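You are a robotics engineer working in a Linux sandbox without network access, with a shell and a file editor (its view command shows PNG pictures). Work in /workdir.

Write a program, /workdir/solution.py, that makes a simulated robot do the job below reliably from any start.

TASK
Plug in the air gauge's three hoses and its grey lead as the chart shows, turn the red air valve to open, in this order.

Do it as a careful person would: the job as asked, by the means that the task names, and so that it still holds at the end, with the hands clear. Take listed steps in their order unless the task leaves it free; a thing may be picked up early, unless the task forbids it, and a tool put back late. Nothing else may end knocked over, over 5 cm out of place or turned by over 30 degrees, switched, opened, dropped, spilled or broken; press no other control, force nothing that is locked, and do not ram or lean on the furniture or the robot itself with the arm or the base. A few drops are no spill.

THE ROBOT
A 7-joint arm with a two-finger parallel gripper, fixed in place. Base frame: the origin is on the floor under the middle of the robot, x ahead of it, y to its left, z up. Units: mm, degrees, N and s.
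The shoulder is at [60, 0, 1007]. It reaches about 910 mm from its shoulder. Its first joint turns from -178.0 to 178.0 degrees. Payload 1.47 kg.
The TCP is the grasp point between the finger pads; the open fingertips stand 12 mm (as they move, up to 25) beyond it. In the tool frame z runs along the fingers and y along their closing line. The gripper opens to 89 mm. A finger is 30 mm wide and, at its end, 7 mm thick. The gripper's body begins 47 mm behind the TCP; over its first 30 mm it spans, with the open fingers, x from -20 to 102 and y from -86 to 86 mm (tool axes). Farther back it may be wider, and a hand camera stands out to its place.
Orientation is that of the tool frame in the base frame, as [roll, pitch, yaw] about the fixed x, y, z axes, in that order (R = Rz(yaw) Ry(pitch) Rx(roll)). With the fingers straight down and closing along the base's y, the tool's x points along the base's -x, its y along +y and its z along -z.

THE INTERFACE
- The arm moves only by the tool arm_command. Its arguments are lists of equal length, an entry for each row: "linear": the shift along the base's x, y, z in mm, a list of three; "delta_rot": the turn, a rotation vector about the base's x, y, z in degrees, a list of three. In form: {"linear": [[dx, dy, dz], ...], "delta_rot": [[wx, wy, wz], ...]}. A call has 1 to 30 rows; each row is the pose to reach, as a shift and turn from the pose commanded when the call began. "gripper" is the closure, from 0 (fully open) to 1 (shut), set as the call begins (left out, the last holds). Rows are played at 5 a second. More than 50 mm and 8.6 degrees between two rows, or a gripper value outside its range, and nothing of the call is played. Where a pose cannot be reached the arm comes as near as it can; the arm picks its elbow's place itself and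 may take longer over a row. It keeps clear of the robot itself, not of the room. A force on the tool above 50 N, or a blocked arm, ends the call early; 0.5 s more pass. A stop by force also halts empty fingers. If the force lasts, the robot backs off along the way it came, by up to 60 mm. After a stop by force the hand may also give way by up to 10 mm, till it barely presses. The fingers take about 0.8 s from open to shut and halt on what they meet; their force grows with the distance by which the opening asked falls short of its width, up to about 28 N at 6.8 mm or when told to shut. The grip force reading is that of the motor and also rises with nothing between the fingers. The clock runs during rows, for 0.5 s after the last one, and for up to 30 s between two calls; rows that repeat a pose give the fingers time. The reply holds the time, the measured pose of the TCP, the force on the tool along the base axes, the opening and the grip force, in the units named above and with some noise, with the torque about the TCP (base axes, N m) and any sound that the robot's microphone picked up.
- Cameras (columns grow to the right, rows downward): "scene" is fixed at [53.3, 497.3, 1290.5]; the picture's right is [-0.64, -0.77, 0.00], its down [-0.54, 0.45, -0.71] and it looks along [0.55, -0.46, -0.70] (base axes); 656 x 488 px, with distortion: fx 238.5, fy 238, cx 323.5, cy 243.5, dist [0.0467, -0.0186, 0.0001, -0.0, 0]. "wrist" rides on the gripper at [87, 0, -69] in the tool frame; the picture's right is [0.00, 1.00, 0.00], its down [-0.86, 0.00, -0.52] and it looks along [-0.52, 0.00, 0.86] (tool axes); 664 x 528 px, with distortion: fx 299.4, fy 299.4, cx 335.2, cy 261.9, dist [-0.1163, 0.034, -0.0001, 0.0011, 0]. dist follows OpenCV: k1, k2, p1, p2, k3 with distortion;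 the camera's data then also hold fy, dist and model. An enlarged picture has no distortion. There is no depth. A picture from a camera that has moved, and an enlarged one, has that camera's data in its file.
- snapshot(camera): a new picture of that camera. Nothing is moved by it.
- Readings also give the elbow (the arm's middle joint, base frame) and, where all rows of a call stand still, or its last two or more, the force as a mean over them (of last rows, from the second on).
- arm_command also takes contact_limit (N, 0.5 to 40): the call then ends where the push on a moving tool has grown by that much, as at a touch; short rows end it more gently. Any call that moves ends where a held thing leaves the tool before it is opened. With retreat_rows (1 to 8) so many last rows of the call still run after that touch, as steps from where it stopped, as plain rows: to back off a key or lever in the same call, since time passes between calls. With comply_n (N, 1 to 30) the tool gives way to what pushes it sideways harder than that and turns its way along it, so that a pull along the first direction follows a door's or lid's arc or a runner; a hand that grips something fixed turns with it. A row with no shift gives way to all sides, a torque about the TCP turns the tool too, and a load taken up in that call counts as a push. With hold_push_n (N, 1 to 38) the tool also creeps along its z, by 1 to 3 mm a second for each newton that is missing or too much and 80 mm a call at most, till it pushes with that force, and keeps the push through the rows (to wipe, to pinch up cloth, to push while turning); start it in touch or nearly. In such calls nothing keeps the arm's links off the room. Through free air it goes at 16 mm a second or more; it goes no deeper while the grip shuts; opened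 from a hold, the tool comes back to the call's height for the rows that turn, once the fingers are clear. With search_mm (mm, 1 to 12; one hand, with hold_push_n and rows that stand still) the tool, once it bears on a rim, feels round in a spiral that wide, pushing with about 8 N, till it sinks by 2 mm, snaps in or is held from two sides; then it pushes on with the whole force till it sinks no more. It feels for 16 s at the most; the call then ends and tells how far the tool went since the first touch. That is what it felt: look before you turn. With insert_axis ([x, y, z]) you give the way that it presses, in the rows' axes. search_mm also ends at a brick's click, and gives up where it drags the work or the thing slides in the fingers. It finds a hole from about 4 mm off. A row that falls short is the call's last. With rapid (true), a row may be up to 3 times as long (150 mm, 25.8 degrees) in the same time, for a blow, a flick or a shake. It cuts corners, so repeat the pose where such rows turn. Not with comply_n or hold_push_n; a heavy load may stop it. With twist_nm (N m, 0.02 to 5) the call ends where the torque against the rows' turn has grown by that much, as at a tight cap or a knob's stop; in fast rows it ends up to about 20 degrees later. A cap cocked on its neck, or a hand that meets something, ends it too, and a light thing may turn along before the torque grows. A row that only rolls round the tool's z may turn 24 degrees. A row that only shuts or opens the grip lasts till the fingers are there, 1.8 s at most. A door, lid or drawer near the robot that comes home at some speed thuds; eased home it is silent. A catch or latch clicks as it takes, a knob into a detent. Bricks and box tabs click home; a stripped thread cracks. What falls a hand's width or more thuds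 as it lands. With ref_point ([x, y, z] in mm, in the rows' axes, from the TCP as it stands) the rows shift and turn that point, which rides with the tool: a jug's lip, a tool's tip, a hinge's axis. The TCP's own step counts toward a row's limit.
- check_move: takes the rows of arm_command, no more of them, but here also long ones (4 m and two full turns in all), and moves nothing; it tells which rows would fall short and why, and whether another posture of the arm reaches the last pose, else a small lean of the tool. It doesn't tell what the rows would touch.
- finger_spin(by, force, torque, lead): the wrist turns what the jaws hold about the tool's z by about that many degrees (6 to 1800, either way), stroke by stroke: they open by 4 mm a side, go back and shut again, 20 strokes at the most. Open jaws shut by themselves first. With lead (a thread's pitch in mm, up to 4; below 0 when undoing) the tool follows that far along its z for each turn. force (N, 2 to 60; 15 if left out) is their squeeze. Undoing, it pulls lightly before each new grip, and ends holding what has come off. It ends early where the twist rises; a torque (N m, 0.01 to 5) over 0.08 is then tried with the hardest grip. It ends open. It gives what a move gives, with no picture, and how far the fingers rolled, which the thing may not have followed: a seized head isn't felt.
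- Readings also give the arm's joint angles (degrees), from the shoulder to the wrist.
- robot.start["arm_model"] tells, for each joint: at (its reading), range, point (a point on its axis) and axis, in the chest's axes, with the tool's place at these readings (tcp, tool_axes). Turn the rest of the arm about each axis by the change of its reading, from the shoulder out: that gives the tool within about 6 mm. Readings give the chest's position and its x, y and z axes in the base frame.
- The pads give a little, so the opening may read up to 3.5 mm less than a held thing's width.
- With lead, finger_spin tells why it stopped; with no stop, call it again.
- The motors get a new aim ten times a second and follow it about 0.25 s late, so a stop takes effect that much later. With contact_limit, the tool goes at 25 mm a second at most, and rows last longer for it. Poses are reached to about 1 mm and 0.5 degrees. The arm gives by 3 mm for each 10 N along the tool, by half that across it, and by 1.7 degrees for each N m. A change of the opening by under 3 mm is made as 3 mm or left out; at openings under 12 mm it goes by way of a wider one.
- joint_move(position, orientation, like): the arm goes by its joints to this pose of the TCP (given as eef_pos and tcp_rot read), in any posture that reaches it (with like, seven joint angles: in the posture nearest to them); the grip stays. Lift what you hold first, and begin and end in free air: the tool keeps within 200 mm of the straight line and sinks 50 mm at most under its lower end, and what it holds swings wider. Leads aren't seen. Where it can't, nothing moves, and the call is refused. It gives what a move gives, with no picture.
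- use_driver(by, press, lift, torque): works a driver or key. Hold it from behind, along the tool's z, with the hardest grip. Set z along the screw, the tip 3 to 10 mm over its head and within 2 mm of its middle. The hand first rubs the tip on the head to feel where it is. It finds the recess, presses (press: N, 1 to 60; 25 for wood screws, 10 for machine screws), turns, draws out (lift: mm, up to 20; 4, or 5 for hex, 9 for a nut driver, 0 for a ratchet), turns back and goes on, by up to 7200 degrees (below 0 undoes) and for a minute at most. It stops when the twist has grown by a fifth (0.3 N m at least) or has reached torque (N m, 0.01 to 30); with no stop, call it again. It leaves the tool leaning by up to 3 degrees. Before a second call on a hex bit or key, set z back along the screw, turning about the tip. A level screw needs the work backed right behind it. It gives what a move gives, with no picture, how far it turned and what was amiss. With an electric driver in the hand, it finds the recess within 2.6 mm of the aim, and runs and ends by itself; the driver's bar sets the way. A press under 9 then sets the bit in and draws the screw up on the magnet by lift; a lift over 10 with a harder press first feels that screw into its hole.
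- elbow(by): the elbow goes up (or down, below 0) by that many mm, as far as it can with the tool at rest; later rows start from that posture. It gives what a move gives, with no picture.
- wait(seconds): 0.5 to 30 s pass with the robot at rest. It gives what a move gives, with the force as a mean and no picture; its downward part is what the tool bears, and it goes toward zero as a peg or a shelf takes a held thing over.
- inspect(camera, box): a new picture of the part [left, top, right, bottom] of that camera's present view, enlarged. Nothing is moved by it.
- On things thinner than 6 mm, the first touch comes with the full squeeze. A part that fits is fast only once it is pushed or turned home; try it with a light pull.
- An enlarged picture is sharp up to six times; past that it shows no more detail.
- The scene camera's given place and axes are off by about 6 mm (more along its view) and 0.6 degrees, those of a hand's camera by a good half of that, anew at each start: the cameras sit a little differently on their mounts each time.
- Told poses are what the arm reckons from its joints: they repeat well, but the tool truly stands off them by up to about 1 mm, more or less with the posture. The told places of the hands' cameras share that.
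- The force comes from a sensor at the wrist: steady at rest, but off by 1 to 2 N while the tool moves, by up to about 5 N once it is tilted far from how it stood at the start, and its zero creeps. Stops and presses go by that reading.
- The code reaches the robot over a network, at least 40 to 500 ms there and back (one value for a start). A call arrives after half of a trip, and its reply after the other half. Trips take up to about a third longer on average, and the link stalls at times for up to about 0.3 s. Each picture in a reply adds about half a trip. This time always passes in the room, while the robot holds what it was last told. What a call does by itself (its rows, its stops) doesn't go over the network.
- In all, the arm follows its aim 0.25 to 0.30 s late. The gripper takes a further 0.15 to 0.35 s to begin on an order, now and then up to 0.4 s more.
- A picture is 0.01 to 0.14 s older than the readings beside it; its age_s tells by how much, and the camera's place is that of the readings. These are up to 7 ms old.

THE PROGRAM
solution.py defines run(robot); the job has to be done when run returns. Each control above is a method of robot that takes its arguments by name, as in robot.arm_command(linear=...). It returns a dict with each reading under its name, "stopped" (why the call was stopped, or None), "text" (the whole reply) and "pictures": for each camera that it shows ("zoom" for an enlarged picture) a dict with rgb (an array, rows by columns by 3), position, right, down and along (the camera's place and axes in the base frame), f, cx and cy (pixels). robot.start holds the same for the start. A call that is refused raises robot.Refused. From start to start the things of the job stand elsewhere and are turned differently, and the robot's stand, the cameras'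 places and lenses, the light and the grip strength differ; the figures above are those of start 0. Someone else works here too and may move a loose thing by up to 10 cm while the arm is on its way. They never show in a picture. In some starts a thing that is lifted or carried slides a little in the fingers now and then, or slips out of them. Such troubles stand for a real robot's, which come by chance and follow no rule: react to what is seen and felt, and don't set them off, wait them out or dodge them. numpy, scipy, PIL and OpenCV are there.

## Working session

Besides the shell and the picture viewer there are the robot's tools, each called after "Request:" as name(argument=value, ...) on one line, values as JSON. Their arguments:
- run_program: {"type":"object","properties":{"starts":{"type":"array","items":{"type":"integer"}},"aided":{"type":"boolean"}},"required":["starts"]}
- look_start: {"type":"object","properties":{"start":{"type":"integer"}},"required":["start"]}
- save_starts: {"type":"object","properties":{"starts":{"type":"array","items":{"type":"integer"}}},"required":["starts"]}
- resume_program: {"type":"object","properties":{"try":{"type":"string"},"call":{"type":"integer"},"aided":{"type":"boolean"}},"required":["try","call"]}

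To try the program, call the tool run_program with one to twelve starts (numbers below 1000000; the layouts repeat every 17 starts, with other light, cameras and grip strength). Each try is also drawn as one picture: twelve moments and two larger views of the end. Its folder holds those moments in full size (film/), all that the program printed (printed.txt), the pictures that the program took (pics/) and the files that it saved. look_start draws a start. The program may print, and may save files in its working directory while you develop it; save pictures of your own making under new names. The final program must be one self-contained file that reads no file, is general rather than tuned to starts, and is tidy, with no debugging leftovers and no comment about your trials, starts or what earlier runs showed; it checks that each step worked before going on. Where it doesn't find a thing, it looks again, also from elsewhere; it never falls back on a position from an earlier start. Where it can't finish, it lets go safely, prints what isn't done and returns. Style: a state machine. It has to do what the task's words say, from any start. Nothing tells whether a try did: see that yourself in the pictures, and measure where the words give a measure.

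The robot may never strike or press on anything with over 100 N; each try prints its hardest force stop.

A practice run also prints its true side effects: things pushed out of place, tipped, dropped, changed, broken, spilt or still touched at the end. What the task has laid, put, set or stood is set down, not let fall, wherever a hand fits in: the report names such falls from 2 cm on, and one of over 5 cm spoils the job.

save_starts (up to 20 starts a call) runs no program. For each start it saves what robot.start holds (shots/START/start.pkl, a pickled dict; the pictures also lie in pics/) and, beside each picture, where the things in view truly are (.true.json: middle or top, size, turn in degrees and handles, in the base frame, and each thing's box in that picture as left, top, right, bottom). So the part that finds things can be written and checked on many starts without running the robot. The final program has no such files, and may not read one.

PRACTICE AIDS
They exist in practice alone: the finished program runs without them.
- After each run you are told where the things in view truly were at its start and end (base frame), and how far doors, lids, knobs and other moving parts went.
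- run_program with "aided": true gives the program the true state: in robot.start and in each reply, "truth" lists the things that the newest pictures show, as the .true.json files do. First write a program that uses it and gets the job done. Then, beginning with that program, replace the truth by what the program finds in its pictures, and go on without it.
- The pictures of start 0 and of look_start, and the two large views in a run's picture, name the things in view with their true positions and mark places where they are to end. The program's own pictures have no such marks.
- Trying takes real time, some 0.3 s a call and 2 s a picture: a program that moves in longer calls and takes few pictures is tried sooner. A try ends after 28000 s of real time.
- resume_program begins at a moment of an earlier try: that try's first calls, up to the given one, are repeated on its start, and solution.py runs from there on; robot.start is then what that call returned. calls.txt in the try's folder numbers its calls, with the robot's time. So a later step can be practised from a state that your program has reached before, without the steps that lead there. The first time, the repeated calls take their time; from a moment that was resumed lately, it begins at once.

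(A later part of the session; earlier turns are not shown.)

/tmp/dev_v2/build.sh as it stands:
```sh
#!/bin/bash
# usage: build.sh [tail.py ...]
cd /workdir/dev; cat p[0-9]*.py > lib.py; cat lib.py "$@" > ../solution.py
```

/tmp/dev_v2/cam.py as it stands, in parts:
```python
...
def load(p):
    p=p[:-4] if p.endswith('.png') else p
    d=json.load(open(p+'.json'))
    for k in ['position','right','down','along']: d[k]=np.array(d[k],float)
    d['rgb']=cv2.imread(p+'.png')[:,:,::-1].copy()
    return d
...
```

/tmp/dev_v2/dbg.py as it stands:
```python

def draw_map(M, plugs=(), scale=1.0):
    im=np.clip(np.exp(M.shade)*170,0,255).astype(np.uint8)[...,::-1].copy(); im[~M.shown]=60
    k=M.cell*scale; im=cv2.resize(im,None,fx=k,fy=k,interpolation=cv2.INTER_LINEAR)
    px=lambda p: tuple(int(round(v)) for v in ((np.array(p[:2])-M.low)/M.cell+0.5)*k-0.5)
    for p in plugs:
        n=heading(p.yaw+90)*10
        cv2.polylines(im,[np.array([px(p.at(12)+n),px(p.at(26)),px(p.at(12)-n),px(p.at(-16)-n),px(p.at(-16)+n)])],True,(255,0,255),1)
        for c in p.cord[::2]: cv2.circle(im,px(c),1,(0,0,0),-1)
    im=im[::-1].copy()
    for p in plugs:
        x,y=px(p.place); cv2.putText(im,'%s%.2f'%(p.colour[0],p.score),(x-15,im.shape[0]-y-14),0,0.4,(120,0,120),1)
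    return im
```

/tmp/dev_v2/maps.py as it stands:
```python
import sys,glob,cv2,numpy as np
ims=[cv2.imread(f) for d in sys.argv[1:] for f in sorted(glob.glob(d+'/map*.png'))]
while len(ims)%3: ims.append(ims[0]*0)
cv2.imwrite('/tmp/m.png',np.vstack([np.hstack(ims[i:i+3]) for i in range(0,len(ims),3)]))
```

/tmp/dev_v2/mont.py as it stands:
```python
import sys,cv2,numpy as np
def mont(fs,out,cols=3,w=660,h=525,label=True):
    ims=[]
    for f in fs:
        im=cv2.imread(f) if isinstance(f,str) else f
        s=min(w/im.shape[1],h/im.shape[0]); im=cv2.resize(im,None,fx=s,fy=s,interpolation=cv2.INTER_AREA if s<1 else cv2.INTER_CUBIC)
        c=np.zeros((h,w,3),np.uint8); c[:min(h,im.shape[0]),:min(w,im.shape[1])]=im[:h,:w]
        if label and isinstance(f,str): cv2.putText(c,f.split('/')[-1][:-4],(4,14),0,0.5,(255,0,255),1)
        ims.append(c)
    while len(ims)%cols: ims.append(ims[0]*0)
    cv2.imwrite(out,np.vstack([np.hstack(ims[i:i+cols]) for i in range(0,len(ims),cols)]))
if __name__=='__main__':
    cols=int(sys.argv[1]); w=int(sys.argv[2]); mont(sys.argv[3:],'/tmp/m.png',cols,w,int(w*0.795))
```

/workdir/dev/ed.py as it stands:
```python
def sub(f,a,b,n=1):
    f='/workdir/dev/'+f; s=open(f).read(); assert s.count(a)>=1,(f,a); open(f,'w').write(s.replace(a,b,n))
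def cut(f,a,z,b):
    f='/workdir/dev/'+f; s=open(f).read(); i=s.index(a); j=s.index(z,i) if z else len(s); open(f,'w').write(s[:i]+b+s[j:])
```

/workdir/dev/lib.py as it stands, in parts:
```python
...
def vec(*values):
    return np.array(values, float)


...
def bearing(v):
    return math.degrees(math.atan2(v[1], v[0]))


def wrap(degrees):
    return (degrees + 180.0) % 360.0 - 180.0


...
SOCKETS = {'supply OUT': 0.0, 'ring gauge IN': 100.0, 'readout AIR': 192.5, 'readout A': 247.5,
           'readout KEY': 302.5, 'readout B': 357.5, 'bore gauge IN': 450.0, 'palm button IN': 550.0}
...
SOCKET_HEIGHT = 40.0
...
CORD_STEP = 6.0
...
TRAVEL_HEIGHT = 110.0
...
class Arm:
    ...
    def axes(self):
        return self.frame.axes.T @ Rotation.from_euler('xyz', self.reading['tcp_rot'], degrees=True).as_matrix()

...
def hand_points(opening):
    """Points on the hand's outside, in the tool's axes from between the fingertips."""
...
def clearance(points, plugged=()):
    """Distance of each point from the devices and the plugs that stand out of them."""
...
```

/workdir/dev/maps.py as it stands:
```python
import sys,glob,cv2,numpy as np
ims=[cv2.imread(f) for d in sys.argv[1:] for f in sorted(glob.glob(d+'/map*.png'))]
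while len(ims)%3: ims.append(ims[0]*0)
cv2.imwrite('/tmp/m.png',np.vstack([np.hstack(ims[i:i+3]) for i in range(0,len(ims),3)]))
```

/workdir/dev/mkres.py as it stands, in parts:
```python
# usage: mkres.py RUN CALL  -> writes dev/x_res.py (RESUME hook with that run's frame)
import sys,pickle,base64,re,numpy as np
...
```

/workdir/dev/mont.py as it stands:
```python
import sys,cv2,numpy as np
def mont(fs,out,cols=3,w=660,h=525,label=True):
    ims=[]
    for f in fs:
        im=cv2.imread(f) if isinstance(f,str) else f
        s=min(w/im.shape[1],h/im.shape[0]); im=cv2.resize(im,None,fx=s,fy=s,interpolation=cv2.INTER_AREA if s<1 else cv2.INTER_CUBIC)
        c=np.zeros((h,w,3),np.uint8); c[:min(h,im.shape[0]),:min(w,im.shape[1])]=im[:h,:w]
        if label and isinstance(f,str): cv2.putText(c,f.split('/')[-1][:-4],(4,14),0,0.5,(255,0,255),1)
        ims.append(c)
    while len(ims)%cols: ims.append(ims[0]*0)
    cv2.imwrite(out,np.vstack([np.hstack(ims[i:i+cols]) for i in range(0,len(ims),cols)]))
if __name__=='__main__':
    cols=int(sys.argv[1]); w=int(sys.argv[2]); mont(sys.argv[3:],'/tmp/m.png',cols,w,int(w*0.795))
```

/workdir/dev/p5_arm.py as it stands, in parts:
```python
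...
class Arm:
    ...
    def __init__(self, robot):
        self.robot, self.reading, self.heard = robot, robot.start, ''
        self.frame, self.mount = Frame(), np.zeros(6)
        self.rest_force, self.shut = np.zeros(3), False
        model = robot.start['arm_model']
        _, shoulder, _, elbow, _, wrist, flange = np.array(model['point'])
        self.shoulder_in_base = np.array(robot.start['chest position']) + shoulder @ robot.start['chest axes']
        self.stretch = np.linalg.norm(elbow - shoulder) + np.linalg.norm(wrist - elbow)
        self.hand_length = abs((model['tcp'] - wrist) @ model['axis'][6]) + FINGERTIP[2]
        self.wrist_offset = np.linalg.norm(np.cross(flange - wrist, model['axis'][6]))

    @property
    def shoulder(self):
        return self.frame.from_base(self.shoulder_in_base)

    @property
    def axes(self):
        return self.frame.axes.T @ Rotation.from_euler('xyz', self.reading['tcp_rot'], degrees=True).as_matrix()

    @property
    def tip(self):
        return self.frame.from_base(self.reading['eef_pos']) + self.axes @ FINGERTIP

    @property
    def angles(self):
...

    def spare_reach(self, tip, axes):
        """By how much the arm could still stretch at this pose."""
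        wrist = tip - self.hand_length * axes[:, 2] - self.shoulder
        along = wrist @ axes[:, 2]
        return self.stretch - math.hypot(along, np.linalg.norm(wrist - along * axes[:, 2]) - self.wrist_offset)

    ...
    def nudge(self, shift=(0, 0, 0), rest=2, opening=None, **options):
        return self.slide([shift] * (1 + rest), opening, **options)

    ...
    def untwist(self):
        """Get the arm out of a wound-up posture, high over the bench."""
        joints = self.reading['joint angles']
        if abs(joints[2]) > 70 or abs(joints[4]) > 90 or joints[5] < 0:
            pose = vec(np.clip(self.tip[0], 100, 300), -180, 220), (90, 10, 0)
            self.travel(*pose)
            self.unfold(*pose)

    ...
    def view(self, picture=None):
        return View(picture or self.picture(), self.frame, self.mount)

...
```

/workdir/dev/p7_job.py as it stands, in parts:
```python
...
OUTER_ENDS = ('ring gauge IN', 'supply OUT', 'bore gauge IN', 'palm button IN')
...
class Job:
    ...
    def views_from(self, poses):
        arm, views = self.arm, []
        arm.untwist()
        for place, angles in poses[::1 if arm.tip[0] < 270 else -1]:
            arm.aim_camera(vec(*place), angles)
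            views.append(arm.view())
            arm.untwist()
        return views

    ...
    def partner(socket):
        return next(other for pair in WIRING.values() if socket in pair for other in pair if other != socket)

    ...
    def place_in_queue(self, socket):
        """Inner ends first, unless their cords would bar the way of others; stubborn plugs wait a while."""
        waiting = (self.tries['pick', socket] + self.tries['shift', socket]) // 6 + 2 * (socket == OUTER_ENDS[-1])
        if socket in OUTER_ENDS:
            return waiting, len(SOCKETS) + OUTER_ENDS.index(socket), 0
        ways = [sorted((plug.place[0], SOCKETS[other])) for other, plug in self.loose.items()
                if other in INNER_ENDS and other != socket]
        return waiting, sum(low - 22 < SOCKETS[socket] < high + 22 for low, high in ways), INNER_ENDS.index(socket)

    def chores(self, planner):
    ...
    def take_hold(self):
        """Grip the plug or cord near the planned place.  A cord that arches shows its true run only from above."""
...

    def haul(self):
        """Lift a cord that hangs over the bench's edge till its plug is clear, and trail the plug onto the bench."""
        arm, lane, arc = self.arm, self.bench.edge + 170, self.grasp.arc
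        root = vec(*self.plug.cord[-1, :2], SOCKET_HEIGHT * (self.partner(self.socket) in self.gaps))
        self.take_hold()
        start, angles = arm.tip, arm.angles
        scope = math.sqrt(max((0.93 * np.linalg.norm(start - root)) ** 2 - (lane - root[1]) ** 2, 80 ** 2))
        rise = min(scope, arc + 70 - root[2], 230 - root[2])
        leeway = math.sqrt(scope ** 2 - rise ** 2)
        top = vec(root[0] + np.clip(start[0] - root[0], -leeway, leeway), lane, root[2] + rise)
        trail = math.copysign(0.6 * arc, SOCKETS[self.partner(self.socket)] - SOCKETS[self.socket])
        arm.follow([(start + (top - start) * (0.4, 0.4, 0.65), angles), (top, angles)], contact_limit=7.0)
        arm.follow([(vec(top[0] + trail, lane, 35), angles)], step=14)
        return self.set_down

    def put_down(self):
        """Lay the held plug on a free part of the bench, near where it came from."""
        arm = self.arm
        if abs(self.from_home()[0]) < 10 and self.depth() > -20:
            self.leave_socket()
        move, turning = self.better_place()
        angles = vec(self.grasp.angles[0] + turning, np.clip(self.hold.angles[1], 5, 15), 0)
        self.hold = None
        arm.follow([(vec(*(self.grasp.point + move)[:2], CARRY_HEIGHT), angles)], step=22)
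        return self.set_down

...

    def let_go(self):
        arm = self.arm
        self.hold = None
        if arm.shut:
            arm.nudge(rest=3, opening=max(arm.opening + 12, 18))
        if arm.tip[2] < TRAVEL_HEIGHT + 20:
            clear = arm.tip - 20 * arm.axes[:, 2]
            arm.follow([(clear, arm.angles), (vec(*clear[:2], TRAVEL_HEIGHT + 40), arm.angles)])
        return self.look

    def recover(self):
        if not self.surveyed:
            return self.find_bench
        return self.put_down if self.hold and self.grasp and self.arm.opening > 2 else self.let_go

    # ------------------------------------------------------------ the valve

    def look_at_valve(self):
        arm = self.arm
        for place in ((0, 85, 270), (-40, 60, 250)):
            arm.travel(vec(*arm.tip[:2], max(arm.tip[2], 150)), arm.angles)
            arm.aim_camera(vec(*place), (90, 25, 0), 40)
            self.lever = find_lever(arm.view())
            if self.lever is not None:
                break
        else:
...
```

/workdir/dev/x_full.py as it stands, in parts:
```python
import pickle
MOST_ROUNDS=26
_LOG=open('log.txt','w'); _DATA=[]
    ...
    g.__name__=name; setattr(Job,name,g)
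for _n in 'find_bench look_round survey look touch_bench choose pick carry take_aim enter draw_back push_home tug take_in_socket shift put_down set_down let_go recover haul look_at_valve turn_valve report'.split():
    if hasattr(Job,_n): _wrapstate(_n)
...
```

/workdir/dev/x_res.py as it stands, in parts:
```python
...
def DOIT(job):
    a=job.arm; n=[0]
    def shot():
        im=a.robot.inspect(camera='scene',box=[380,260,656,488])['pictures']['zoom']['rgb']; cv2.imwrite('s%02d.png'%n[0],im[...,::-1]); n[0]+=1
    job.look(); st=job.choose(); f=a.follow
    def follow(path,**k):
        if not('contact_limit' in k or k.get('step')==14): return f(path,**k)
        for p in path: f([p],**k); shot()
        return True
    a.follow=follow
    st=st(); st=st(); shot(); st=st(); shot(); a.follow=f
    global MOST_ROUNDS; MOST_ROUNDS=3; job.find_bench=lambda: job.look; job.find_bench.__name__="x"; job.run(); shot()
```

View /tmp/m.png

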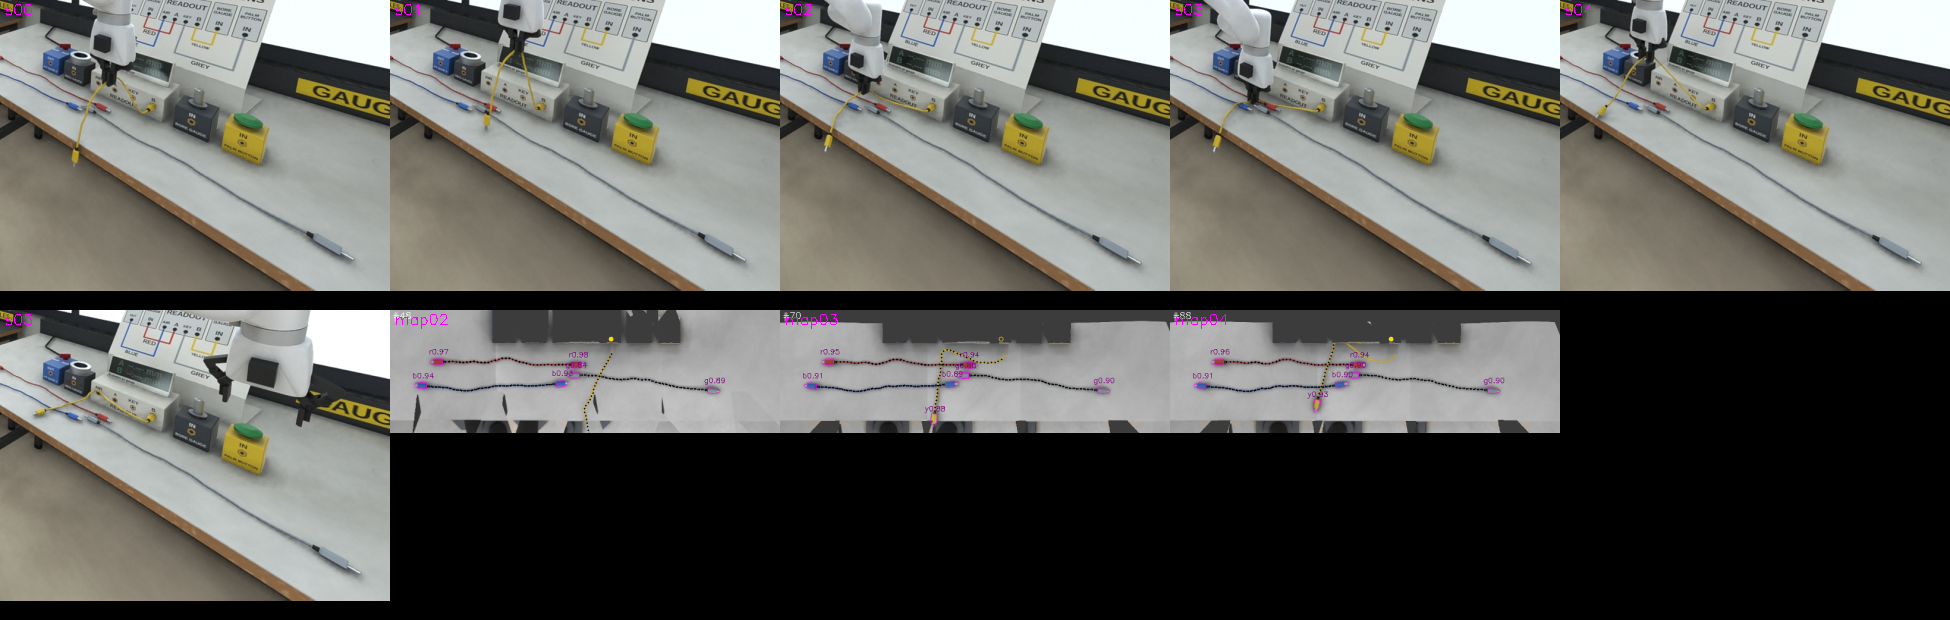

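```bash
cd /workdir && python3 - <<'E'
import sys; sys.path.insert(0,'dev')
from ed import *
cut('p7_job.py',"    def haul(self):","    def put_down(self):",
'''    def haul(self):
        """Lift a cord that hangs over the bench's edge till its plug is in, and lay it along the bench."""
        arm, lane, arc, other = self.arm, self.bench.edge + 160, self.grasp.arc, self.partner(self.socket)
        root = vec(*self.plug.cord[-1, :2], SOCKET_HEIGHT * (other in self.gaps))
        self.take_hold()
        start, angles = arm.tip, arm.angles
        scope = math.sqrt(max((0.95 * np.linalg.norm(start - root)) ** 2 - (lane - root[1]) ** 2, 80 ** 2))
        rise = min(scope, arc + 80 - root[2], 240 - root[2])
        leeway = math.sqrt(scope ** 2 - rise ** 2)
        top = vec(root[0] + np.clip(start[0] - root[0], -leeway, leeway), lane, root[2] + rise)
        arm.follow([(start + (top - start) * (0.4, 0.4, 0.65), angles), (top, angles)], contact_limit=7.0)
        top, side = arm.tip, math.copysign(1, SOCKETS[self.socket] - SOCKETS[other])
        end = vec(top[0], lane, 35)
        if top[2] < arc + 45:       # the plug rests on the bench, and will trail behind the hand
            side, end[0] = -side, root[0] - 0.9 * side * scope
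        turning = wrap(90 - 80 * side - bearing(self.plug.cord[round(arc / CORD_STEP) - 3] - start))
        outward = bearing(end - arm.shoulder)
        turned = vec(np.clip(angles[0] + turning, outward - 145, outward + 145), 0, 0)
        arm.follow([(top + (end - top) * part, turned) for part in ((0.25, 1, 0.14), (0.7, 1, 0.45), 1)], step=14)
        return self.set_down

''')
sub('p7_job.py',"""            arm.follow([(clear, arm.angles), (vec(*clear[:2], TRAVEL_HEIGHT + 40), arm.angles)])
""","""            arm.follow([(clear, arm.angles)])
            roomy = clearance(clear + hand_points(50) @ arm.axes.T, self.gaps).min() > 25
            arm.follow([(vec(*clear[:2], TRAVEL_HEIGHT + 40), arm.angles)], opening=50 if roomy else None)
""")
sub('x_res.py',"MOST_ROUNDS=3","MOST_ROUNDS=26")
E
dev/build.sh dbg.py x_full.py x_res.py
```

```text
(no output)
```

Request:
resume_program(try="018_start22", call=130)

```text
start 22: the program ran to its end; ended at 1071 s after 542 calls; force stops 2, the hardest at 71 N; side effects: none; picture: runs/024_start22/film.png
truly, at the start (base frame, mm): blue hose middle [355.0, 249.0, 743.0]; blue hose plug middle [168.0, 390.0, 747.0], turned 52.0 degrees; blue hose plug middle [547.0, 114.0, 747.0], turned 53.0 degrees; red hose middle [410.0, 340.0, 743.0]; red hose plug middle [234.0, 494.0, 747.0], turned 49.0 degrees; red hose plug middle [585.0, 185.0, 747.0], turned 49.0 degrees; yellow hose middle [557.0, 81.0, 743.0]; yellow hose plug middle [432.0, 279.0, 747.0], turned 32.0 degrees; yellow hose plug middle [682.0, -117.0, 747.0], turned 32.0 degrees; grey lead middle [644.0, 34.0, 743.0]; grey lead plug middle [495.0, 214.0, 747.0], turned 40.0 degrees; grey lead plug middle [794.0, -146.0, 747.0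], turned 40.0 degrees; red air valve middle [485.0, 522.0, 825.0], turned to 0.0 degrees (shut 0.0, open 90.0)
truly, at the end (base frame, mm): blue hose middle [394.0, 295.0, 760.0]; blue hose plug middle [409.0, 444.0, 780.0], turned -45.0 degrees; blue hose plug middle [545.0, 308.0, 780.0], turned 135.0 degrees; red hose middle [484.0, 255.0, 761.0]; red hose plug middle [478.0, 371.0, 779.0], turned -45.0 degrees; red hose plug middle [583.0, 268.0, 780.0], turned 135.0 degrees; yellow hose middle [686.0, 66.0, 789.0]; yellow hose plug middle [661.0, 191.0, 780.0], turned -45.0 degrees; yellow hose plug middle [727.0, 126.0, 780.0], turned -44.0 degrees; grey lead middle [633.0, 67.0, 758.0]; grey lead plug middle [622.0, 230.0, 780.0], turned -44.0 degrees; grey lead plug middle [798.0, 55.0, 780.0], turned 135.0 degrees; red air valve middle [486.0, 520.0, 825.0], turned to 90.0 degrees (shut 0.0, open 90.0)
truly, parts that move: red air valve turns from 0 (shut) to 90 (open) degrees: 0 at the start, 0 to 90 on the way, 90 at the end
carry: stopped on the way to the socket
all is plugged in and the air is on
```

```bash
cd /workdir && python3 dev/mont.py 4 480 runs/024_start22/s0[0-7].png; cp /tmp/m.png /tmp/a.png; python3 dev/maps.py runs/024_start22; python3 -c "
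import cv2,numpy as np; a=cv2.imread('/tmp/a.png'); b=cv2.imread('/tmp/m.png'); cv2.imwrite('/tmp/m.png',np.vstack([a,cv2.resize(b,(1920,b.shape[0]))]))";  grep -A14 "== haul" runs/024_start22/log.txt | cut -c1-130; python3 dev/ins.py runs/024_start22
```

```text
== haul bore gauge IN yellow [274 -472] -97 arc 204.0 [86 0 0] open 18 clutter 2
  #15 t243 [299.8 -310.1 94.1] [86.2 12.0 -0.1] F [-0.4 0.1 -0.1] w 18.5  J [35 -23 -39 159 -12 32 -34] 
  #18 t245 [301.4 -243.2 24.2] [86.1 -0.1 0.1] F [-0.4 0.6 0.1] w 18.5  J [46 9 -35 142 10 31 -39] 
  #19 t246 [302.9 -244.2 24.2] [86.1 -0.0 0.1] F [-0.2 -0.1 0.0] w 18.5  J [46 9 -35 142 10 31 -40] 
  #20 t247 [302.8 -244.2 24.2] [86.1 -0.0 0.1] F [-0.2 -0.0 0.1] w 18.5  J [46 9 -35 142 10 31 -40] 
  #21 t250 [302.7 -244.6 0.2] [85.7 -0.0 0.0] F [0.1 0.4 0.2] w 18.5  J [44 14 -32 142 16 27 -43] stopped in row 11: the force on 
  #22 t252 [302.7 -244.6 0.2] [85.7 -0.0 0.0] F [0.2 0.1 -0.3] w 3.5  J [44 14 -32 142 16 27 -43] 
  #23 t260 [324.3 -186.8 154.1] [85.7 -0.0 0.0] F [-0.2 0.1 -1.2] w 3.5  J [45 3 -34 123 2 55 -31] 
  #25 t265 [351.4 -117.1 218.8] [85.8 -0.5 0.1] F [-0.0 1.5 -6.1] w 3.8  J [42 15 -32 98 8 70 -34] stopped in row 3: the force on 
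  #27 t269 [308.8 -103.6 194.6] [-9.4 0.4 -0.3] F [0.1 -0.1 -0.7] w 3.5  J [56 15 -42 104 11 66 64] 
  #29 t271 [231.3 -101.2 135.9] [-9.8 0.1 -0.1] F [-0.1 -0.4 0.2] w 3.5  J [62 12 -38 116 9 54 74] 
  #31 t274 [181.3 -100.7 34.9] [-9.8 0.1 -0.1] F [0.1 -0.3 -0.3] w 3.8  J [62 21 -32 124 17 39 74] 
== set_down
  #33 t275 [181.4 -100.7 35.1] [-9.8 0.1 -0.1] F [0.1 -0.3 -0.4] w 3.8  J [62 21 -32 124 17 39 74] 
  #34 t278 [180.8 -100.5 2.7] [-9.8 0.1 -0.1] F [-0.4 0.2 1.4] w 3.8  J [62 26 -30 124 22 36 70] 
runs/024_start22
  #15 haul bore IN yellow [274 -472] -97 arc 204.0 [86 0 0]
  #48 shift KEY grey [225 -105] 176 arc 24.0 [-6 0 0] move [36 -16] 0.0 expect [261 -121]
  #67 pick KEY grey [260 -117] 175 [175 9 0] | [13.2 0.9 -1.0 10.1 0.9 0.1] 0.62  in d7.5 e[0.6 -1.9] F-13.8>d13.0 snap se[0.1 -0.5 -0.8]
  #104 shift AIR blue [201 -167] -6 arc 24.0 [-4 0 0] move [-24 16] 20.0 expect [176 -134]
  #125 shift bore IN yellow [264 -71] 26 arc 24.0 [29 0 0] move [0 -80] 0.0 expect [264 -151]
  #144 pick AIR blue [176 -133] 14 [14 9 0] | [7.3 1.3 -1.7 9.6 -0.0 -0.7] 0.69  in d7.8 e[0.7 -1.3] F-16.1>d14.3 snap se[0.5 -0.4 -1.7]
  #182 pick A red [250 -56] 3 [3 9 9] | [7.7 0.5 1.2 9.6 1.7 -15.0] 0.69  in d4.8 e[0.0 -0.3] F-16.8>d14.0 snap se[0.5 -0.4 -1.6]
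  #225 pick ring IN red [-124 -79] 156 [156 9 0] | [8.1 0.9 -1.5 9.8 0.4 0.3] 0.69  in d4.8 e[0.1 -0.5] F-15.8>d14.6 snap se[0.6 -0.1 -1.8]
  #264 pick OUT blue [-112 -184] 161 [161 9 0] | [8.7 1.1 -1.4 9.8 0.6 -0.1] 0.67  in d5.3 e[0.6 -0.2] F-16.5>d14.9 snap se[0.8 0.3 -2.0]
  #304 pick bore IN yellow [224 -125] 92 [92 9 0] !!carry stopped on the way to the socket PUT move [48 -32] 0.0 expect [272 -157]
  #336 pick bore IN yellow [270 -150] 95 [95 9 0] | [6.8 1.2 -1.9 10.2 0.4 -0.3] 0.65  in d5.3 e[0.4 -0.4] F-16.7>d11.3 snap se[0.9 -1.0 -2.1]
  #380 shift A red [116 -83] 180 arc 84.0 [-0 0 0] move [0 -32] 20.0 expect [124 -150]
  #399 shift A red [127 -145] -164 [196 9 0] move [120 -16] 20.0 expect [247 -161]
  #418 shift A red [222 -173] -103 [77 9 0] move [72 16] 40.0 expect [299 -156]
  #438 pick A red [300 -157] -58 [-59 9 0] | [9.1 1.2 -1.2 9.4 -0.3 -1.0] 0.67  in d4.8 e[-0.3 0.1] F-14.2>d14.1 snap se[0.8 -0.9 -2.2]
  #477 pick palm IN grey [674 -167] 6 [6 9 0] | [7.0 1.0 -1.7 9.8 0.0 0.5] 0.66  in d5.7 e[-0.1 -0.4] F-15.3>d12.9 snap se[0.7 -1.5 -2.5]
```

View /tmp/m.png

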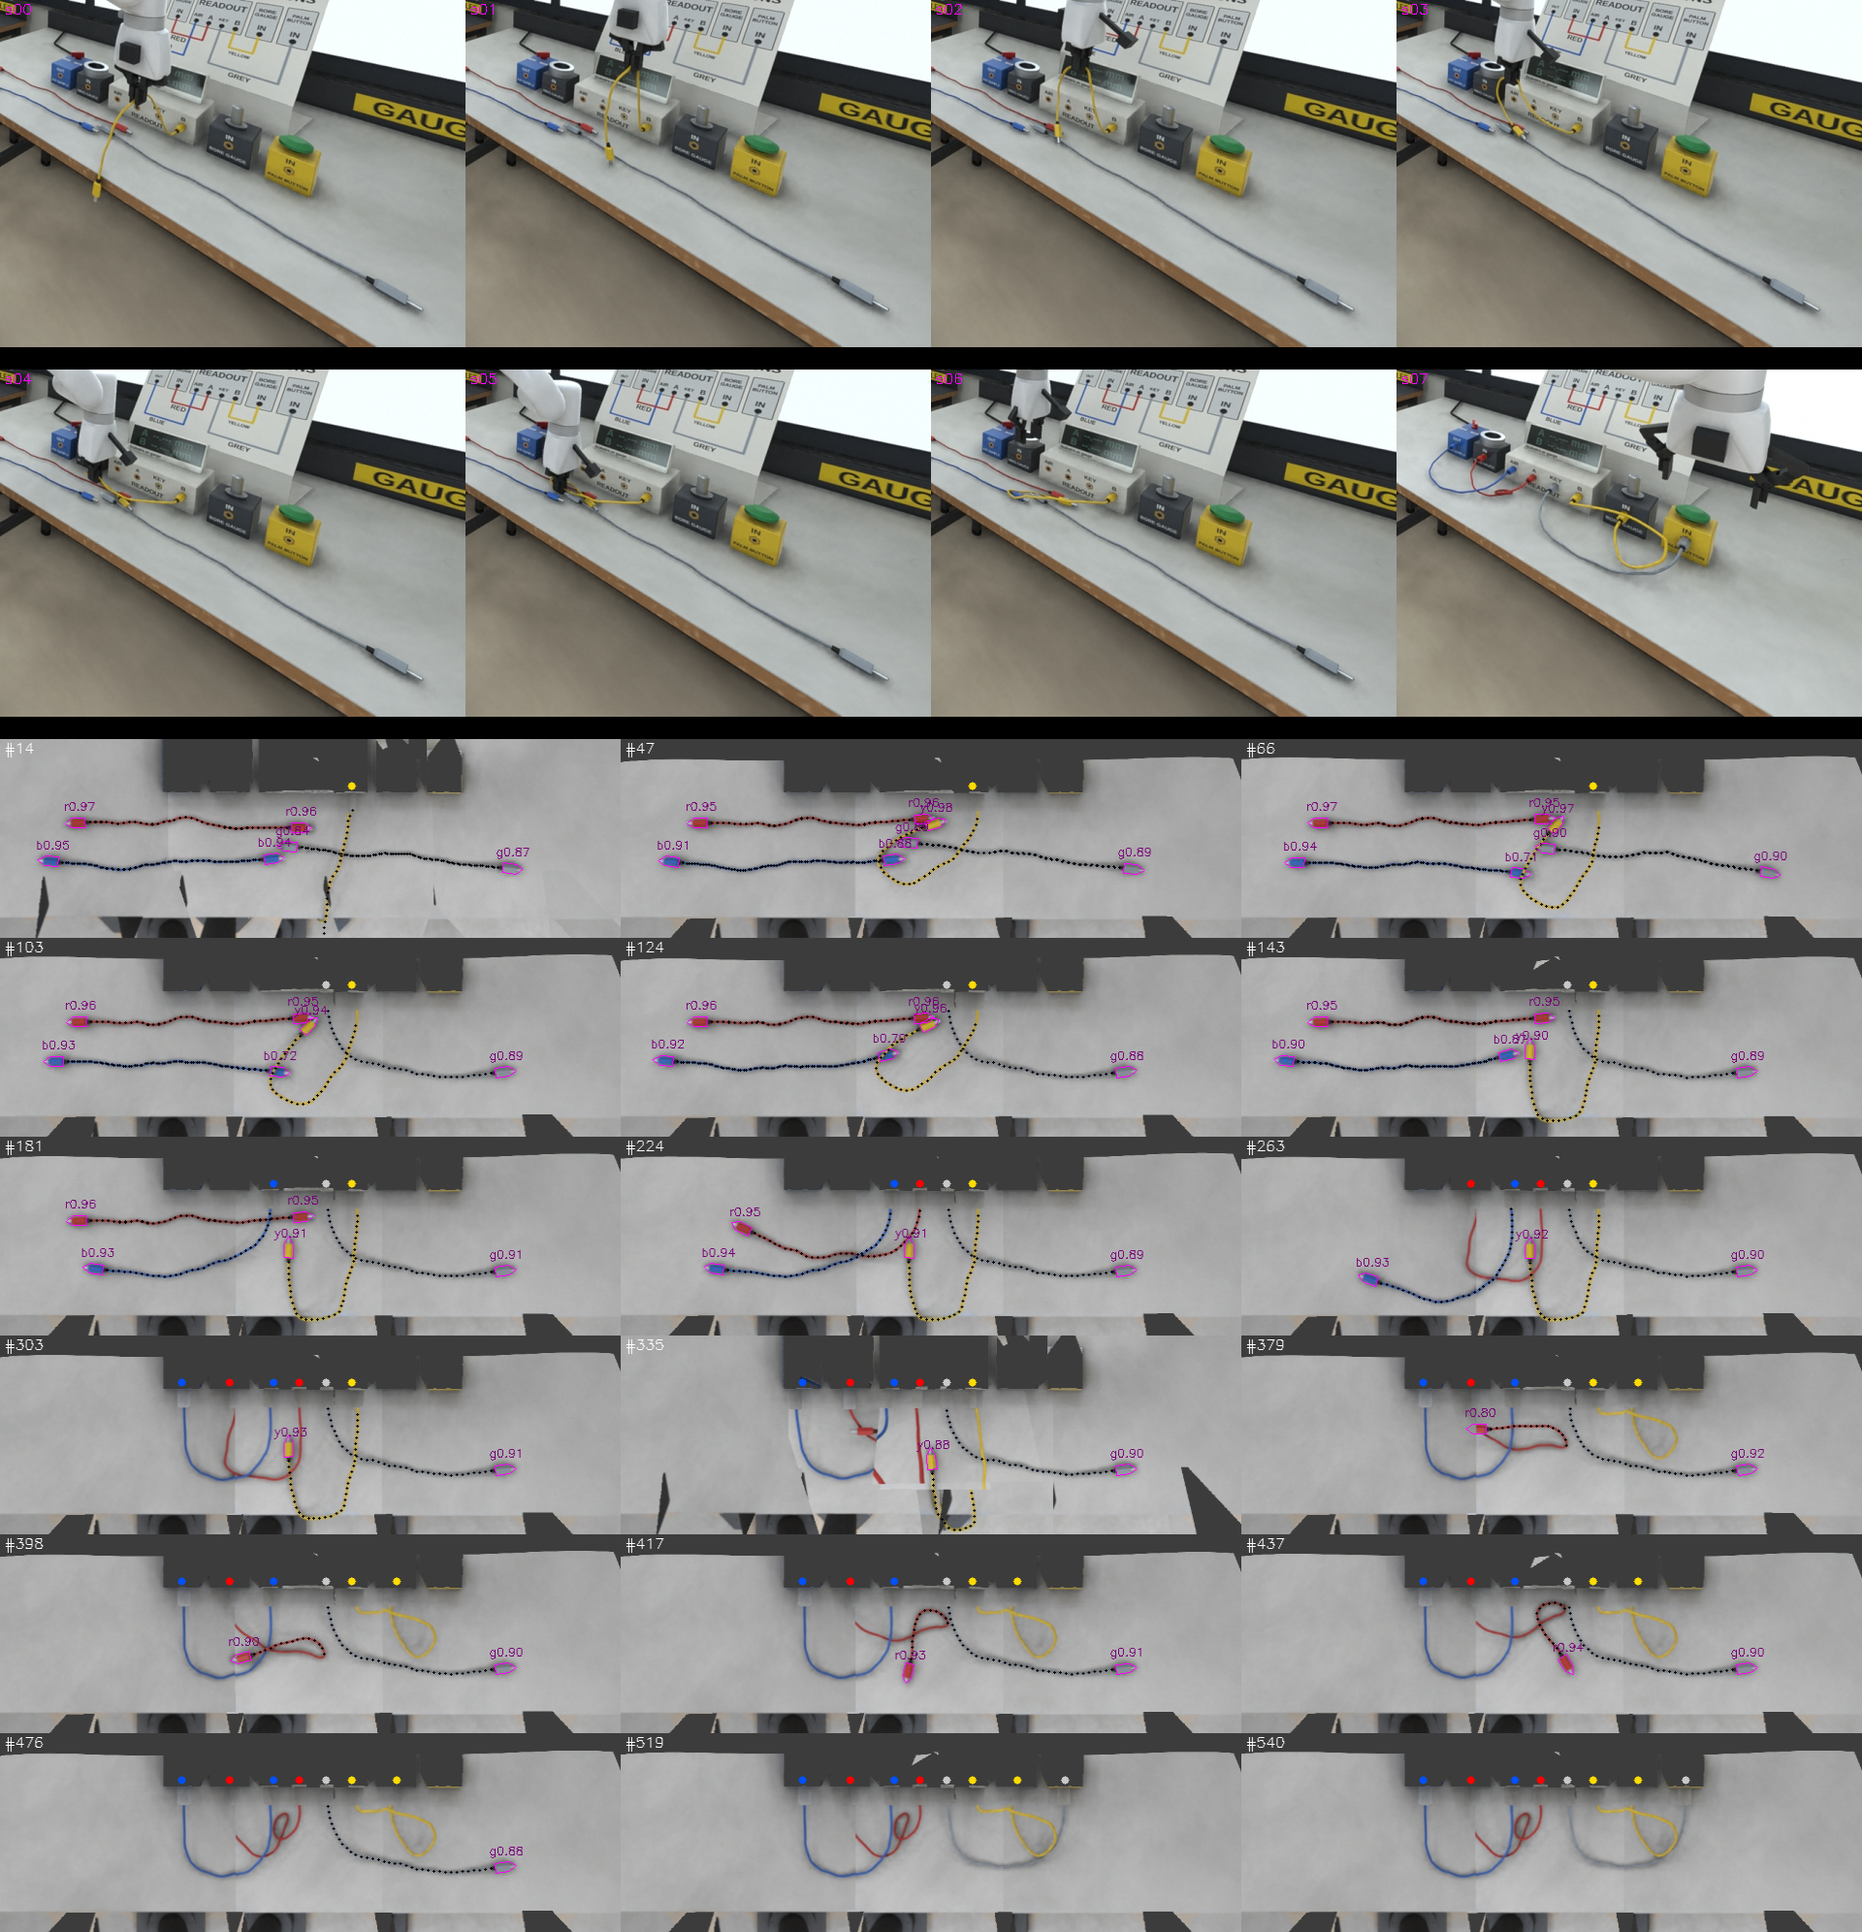

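```bash
cd /workdir && n=$(grep -n "#304 " runs/024_start22/log.txt | cut -d: -f1); sed -n "$((n-1)),$((n+48))p" runs/024_start22/log.txt | cut -c1-250; cat runs/024_start22/printed.txt
```

```text
== pick bore gauge IN yellow [224 -125] 92 arc 0 [92 9 0] open 28 clutter 1
  #304 t689 [222.6 -196.9 95.9] [91.5 11.9 0.0] F [-0.1 0.3 0.5] w 28.3  J [70 -14 -52 150 -11 29 -19] 
  #307 t691 [225.0 -130.2 26.1] [90.8 9.2 0.0] F [-0.3 0.4 0.7] w 28.3  J [72 19 -46 135 38 27 -50] 
  #308 t692 [224.0 -132.0 26.0] [91.2 8.8 0.3] F [-0.1 0.3 0.6] w 28.3  J [72 19 -46 135 38 28 -50] 
  #309 t693 [224.0 -130.4 27.2] [90.7 9.2 0.0] F [-0.1 0.4 0.4] w 28.3  J [72 19 -46 135 38 27 -50] 
  #310 t694 [225.0 -131.1 26.0] [91.2 8.9 -0.4] F [-0.2 0.8 0.5] w 28.3  J [73 19 -46 135 37 27 -50] 
  #311 t695 [224.9 -131.0 26.0] [91.2 8.9 -0.4] F [-0.3 0.7 0.5] w 28.3  J [73 19 -46 135 37 27 -50] 
  #312 t698 [223.9 -130.8 2.4] [91.2 8.9 -0.4] F [0.3 -0.1 0.7] w 28.3  J [70 24 -42 134 44 25 -55] stopped in row 12: the force on the tool changed by as much 
  #313 t700 [223.8 -130.9 2.7] [91.2 8.9 -0.4] F [-0.4 -0.6 0.8] w 16.4  J [70 24 -42 134 44 25 -55] 
== carry bore gauge IN yellow [224 -125] 91 arc 0 [91 9 0] open 28 clutter 2
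  #314 t710 [362.5 -95.3 47.9] [90.9 9.5 1.5] F [-6.4 2.8 -0.5] w 16.4  J [50 32 -42 111 42 44 -63] stopped in row 11: the force on the tool changed by as much 
!! TROUBLE carry stopped on the way to the socket
== recover
== put_down
   move [48 -32] 0.0 expect [272 -157]
  #315 t712 [276.3 -164.7 56.5] [90.9 9.2 -0.4] F [-0.9 4.9 -1.0] w 16.4  J [71 12 -53 137 28 30 -51] 
== set_down
  #316 t713 [276.7 -164.5 33.9] [90.9 9.0 -0.4] F [-0.9 3.9 -0.0] w 16.4  J [66 16 -48 137 35 28 -56] 
  #317 t714 [276.9 -164.5 33.9] [90.9 9.0 -0.4] F [-0.9 3.8 -0.1] w 16.4  J [66 16 -48 137 35 28 -56] 
  #318 t717 [275.8 -163.1 6.3] [91.0 9.2 -0.5] F [-0.6 0.7 1.6] w 16.4  J [61 21 -41 136 43 25 -62] 
== let_go
  #319 t720 [275.8 -162.3 7.9] [91.1 9.6 -0.6] F [0.7 -3.8 -0.2] w 28.0  J [61 20 -41 136 43 25 -62] 
  #320 t720 [276.8 -169.4 23.6] [90.9 8.7 -0.5] F [1.1 -3.9 0.3] w 28.0  J [64 17 -46 137 37 27 -58] 
  #321 t722 [274.3 -163.1 148.1] [90.7 9.2 -0.9] F [-0.1 4.9 -7.3] w 49.7  J [74 -8 -56 134 -4 42 -26] 
== look
  #322 t724 [321.7 -149.3 148.9] [90.6 11.2 -0.5] F [-6.6 4.2 -7.8] w 75.6  J [72 3 -61 127 13 42 -43] stopped in row 4: the force on the tool passed its limit at 
  #324 t725 [295.0 -157.5 186.1] [88.9 15.0 -1.5] F [4.9 -5.2 3.2] w 76.3  J [69 -14 -54 133 -8 41 -24] stopped in row 4: the force on the tool passed its limit at  heard: pop
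  #326 t728 [-46.6 -172.5 220.4] [91.0 15.4 0.3] F [0.9 -4.2 -0.1] w 88.9  J [76 -24 -12 141 -13 48 25] 
  #328 t731 [-169.9 -109.7 182.5] [90.3 20.1 0.2] F [1.1 -4.5 -0.0] w 88.9  J [78 -2 -3 128 -17 36 42] 
  #330 t733 [119.9 -110.1 181.6] [89.9 19.9 -0.1] F [1.1 -4.2 -0.1] w 88.9  J [67 -14 -29 141 -8 32 -1] 
  #332 t736 [421.0 -109.3 181.7] [89.9 20.2 -0.2] F [1.0 -4.5 0.1] w 88.9  J [51 19 -53 110 39 50 -67] 
  #334 t738 [639.7 -109.5 182.2] [90.0 19.9 0.1] F [1.3 -4.2 0.1] w 88.9  J [5 56 -39 48 50 77 -71] 
   edge -261.25 gaps [-0.5 0.8 2.5 1.8 1.2 1.6] {'bore gauge IN': ('[270 -150]', 95, 0.88), 'palm button IN': ('[674 -168]', 6, 0.9)}
== choose
== pick bore gauge IN yellow [270 -150] 95 arc 0 [95 9 0] open 28 clutter 24
  #336 t743 [279.3 -222.3 95.4] [94.9 12.0 0.1] F [1.1 -4.2 -0.1] w 28.0  J [61 -12 -51 148 -2 30 -39] 
  #339 t745 [269.8 -155.4 26.0] [95.4 9.0 -0.2] F [1.0 -4.2 0.1] w 28.0  J [65 18 -45 135 38 29 -62] 
  #340 t746 [270.3 -157.3 26.2] [95.4 9.0 -0.3] F [1.0 -4.3 -0.0] w 28.0  J [65 18 -45 136 38 28 -62] 
  #341 t747 [270.8 -155.8 27.1] [95.4 9.0 0.5] F [0.9 -3.8 0.2] w 28.0  J [64 18 -45 135 38 30 -62] 
  #342 t748 [270.8 -155.8 27.1] [95.4 9.0 0.5] F [0.9 -3.7 0.2] w 28.0  J [64 18 -45 135 38 30 -62] 
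  #343 t751 [270.7 -156.2 2.4] [95.4 9.0 0.5] F [0.1 -0.5 0.3] w 28.0  J [60 22 -40 134 44 27 -67] stopped in row 11: the force on the tool changed by as much 
  #344 t753 [270.8 -156.1 2.6] [95.4 9.0 0.4] F [0.5 -0.5 0.5] w 16.4  J [60 22 -40 134 44 27 -67] 
== carry bore gauge IN yellow [270 -150] 95 arc 0 [95 9 0] open 28 clutter 0
  #345 t763 [449.1 -91.3 49.6] [90.1 9.0 -0.1] F [-0.2 -0.6 -0.5] w 16.4  J [39 41 -41 97 43 50 -67] 
== take_aim
   fit [6.8 1.2 -1.9 10.2 0.4 -0.3] 0.65 guess [6.9 -0.0 -3.7] 9.0
== enter
  #347 t767 [449.6 -46.0 34.8] [89.6 9.6 0.1] F [-0.5 -0.8 -0.4] w 16.4 d -13.9 e [0.0 -0.2] T [-0.03 -0.10 0.01] J [36 48 -38 87 44 52 -63] 
  #348 t768 [448.9 -40.6 36.1] [89.2 9.9 -0.2] F [-0.6 -1.2 -0.1] w 16.4 d -8.6 e [-0.6 1.2] T [0.02 -0.12 0.00] J [36 48 -38 87 44 51 -62] 
  #349 t769 [450.8 -37.4 34.1] [89.7 9.4 0.2] F [-0.4 -1.1 -0.2] w 16.4 d -5.3 e [1.2 -0.9] T [0.01 -0.10 0.01] J [35 49 -38 85 43 53 -62] 
carry: stopped on the way to the socket
all is plugged in and the air is on
```

```bash
cd /workdir && python3 - <<'E'
import pickle,glob,os,sys
sys.path.insert(0,'dev'); import mont
d='runs/024_start22'; D=pickle.load(open(d+'/data.pkl','rb')); Z=sorted(glob.glob(d+'/pics/*.png'),key=lambda f:int(os.path.basename(f).split('_')[0]))
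print(len(D),len(Z),Z[:4]); Z=Z[len(Z)-len(D):]
mont.mont([f for f,i in zip(Z,D) if i['n'] in(305,323,325)],'/tmp/m.png',3,640,510)
E
```

```text
96 98 ['runs/024_start22/pics/161_wrist.png', 'runs/024_start22/pics/162_wrist.png', 'runs/024_start22/pics/164_wrist.png', 'runs/024_start22/pics/166_wrist.png']
```

View /tmp/m.png

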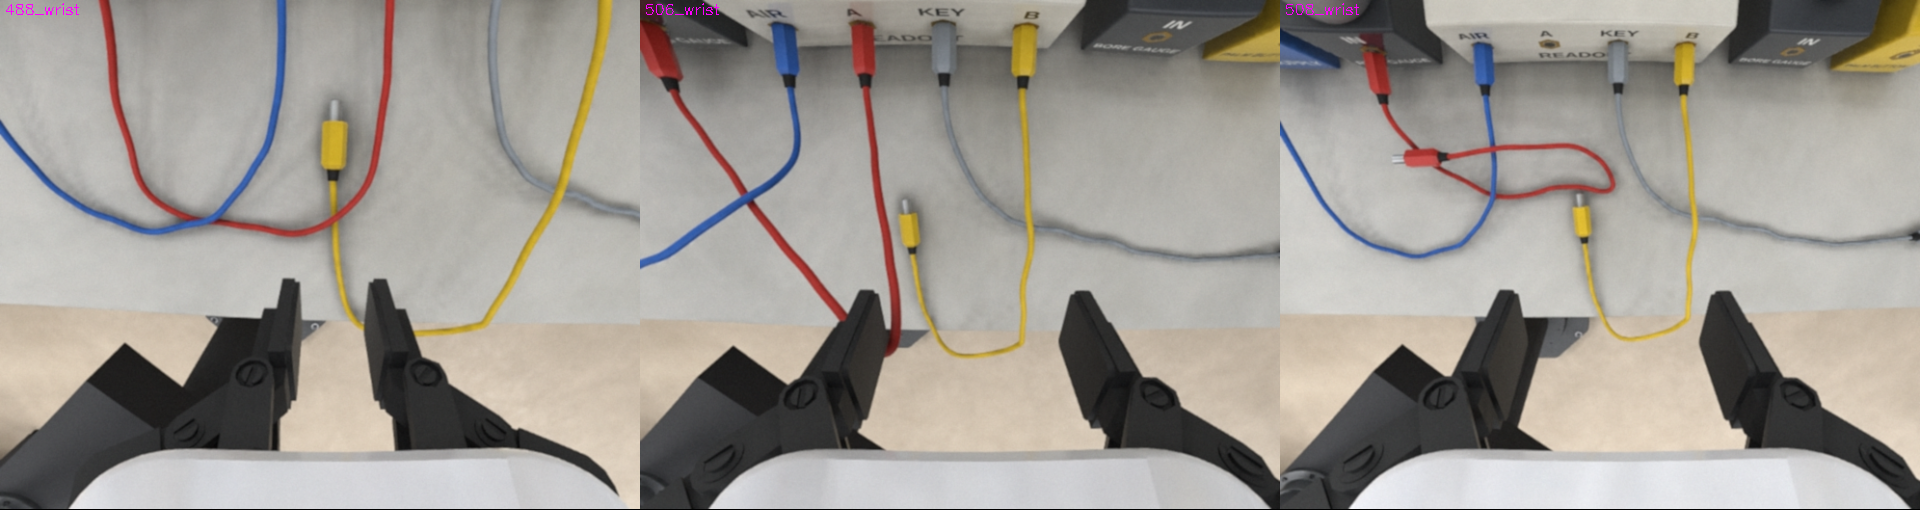

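```bash
cd /workdir && python3 - <<'E'
import sys; sys.path.insert(0,'dev')
from ed import *
f='p7_job.py'
cut(f,"        end = vec(top[0], lane, 35)\n        if top[2]","        turning = wrap(90 - 80",
"        end = vec(top[0] if top[2] > arc + 45 else root[0] + 0.9 * side * scope, lane, 35)\n")
cut(f,"    def let_go(self):","    def recover(self):",
'''    def let_go(self):
        arm = self.arm
        self.hold = None
        if arm.shut:
            arm.nudge(rest=3, opening=max(arm.opening + 12, 18))
        if arm.tip[2] < TRAVEL_HEIGHT + 20:
            clear = arm.tip - 20 * arm.axes[:, 2]
            arm.follow([(clear, arm.angles)])
            roomy = clearance(clear + hand_points(50) @ arm.axes.T, self.gaps).min() > 25
            arm.follow([(vec(*clear[:2], TRAVEL_HEIGHT + 40), arm.angles)], step=25, opening=50 if roomy else None)
        return self.shake_off if np.linalg.norm(arm.load) > 4 else self.look

    def shake_off(self):
        """Slacken a cord that is caught round a finger, till it slips off."""
        arm = self.arm
        for opening in (12, 50, 12):
            slack = arm.tip + 40 * arm.load / np.linalg.norm(arm.load)
            slack[1] = min(slack[1], -70)
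            arm.follow([(vec(*slack[:2], 90), arm.angles)], step=20, opening=opening)
            arm.follow([(vec(*slack[:2], TRAVEL_HEIGHT + 90), arm.angles)], contact_limit=6.0)
            if np.linalg.norm(arm.load) < 4:
                break
        return self.look

''')
sub(f,"""            views.append(arm.view())
            arm.untwist()
""","""            arm.idle_force = arm.force + arm.rest_force
            views.append(arm.view())
            arm.untwist()
""")
sub(f,'''        if socket in OUTER_ENDS:
            return waiting, len(SOCKETS) + OUTER_ENDS.index(socket), 0
''','''        if socket in OUTER_ENDS:
            other = self.partner(socket)
            strayed = other in self.gaps and (self.loose[socket].place[0] < SOCKETS[other]) == (
                SOCKETS[socket] > SOCKETS[other])
            return (0, -1, 0) if strayed and waiting < 3 else (waiting, len(SOCKETS) + OUTER_ENDS.index(socket), 0)
''')
sub('p5_arm.py',"        self.rest_force, self.shut = np.zeros(3), False\n","        self.rest_force, self.idle_force, self.shut = np.zeros(3), np.zeros(3), False\n")
sub('p5_arm.py',"    def spare_reach(self",'''    @property
    def load(self):
        """The force on the hand, over that on the empty hand in free air."""
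        return self.force + self.rest_force - self.idle_force

    def spare_reach(self''')
sub('x_full.py',"recover haul","recover shake_off haul")
sub('x_res.py',"MOST_ROUNDS=26","MOST_ROUNDS=2")
E
dev/build.sh dbg.py x_full.py x_res.py; python3 - <<'E'
# how large is the load at the top of let_go, against the last look, in earlier runs?
import glob,re,numpy as np
print('skip')
E
```

```text
skip
```

Request:
resume_program(try="018_start22", call=130)

```text
start 22: the program ran to its end; ended at 354 s after 82 calls; force stops 0; side effects: none; picture: runs/025_start22/film.png
truly, at the start (base frame, mm): blue hose middle [355.0, 249.0, 743.0]; blue hose plug middle [168.0, 390.0, 747.0], turned 52.0 degrees; blue hose plug middle [547.0, 114.0, 747.0], turned 53.0 degrees; red hose middle [410.0, 340.0, 743.0]; red hose plug middle [234.0, 494.0, 747.0], turned 49.0 degrees; red hose plug middle [585.0, 185.0, 747.0], turned 49.0 degrees; yellow hose middle [557.0, 81.0, 743.0]; yellow hose plug middle [432.0, 279.0, 747.0], turned 32.0 degrees; yellow hose plug middle [682.0, -117.0, 747.0], turned 32.0 degrees; grey lead middle [644.0, 34.0, 743.0]; grey lead plug middle [495.0, 214.0, 747.0], turned 40.0 degrees; grey lead plug middle [794.0, -146.0, 747.0], turned 40.0 degrees; red air valve middle [485.0, 522.0, 825.0], turned to 0.0 degrees (shut 0.0, open 90.0)
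truly, at the end (base frame, mm): blue hose middle [280.0, 377.0, 743.0]; blue hose plug middle [453.0, 220.0, 747.0], turned 49.0 degrees; red hose middle [379.0, 395.0, 743.0]; red hose plug middle [215.0, 561.0, 747.0], turned 47.0 degrees; red hose plug middle [540.0, 225.0, 747.0], turned 44.0 degrees; yellow hose middle [552.0, 22.0, 734.0]; yellow hose plug middle [661.0, 190.0, 780.0], turned -44.0 degrees; yellow hose plug middle [506.0, -57.0, 559.0], turned -33.0 degrees; grey lead middle [644.0, 34.0, 743.0]; grey lead plug middle [495.0, 214.0, 747.0], turned 40.0 degrees; grey lead plug middle [794.0, -146.0, 747.0], turned 40.0 degrees; red air valve middle [485.0, 522.0, 825.0], turned to 0.0 degrees (shut 0.0, open 90.0)
truly, parts that move: red air valve turns from 0 (shut) to 90 (open) degrees: 0 at the start, 0 to 0 on the way, 0 at the end
not done: no plug is home in supply OUT
not done: no plug is home in ring gauge IN
not done: no plug is home in readout AIR
not done: no plug is home in readout A
not done: no plug is home in readout KEY
not done: no plug is home in bore gauge IN
not done: no plug is home in palm button IN
not done: the air valve is not open
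```

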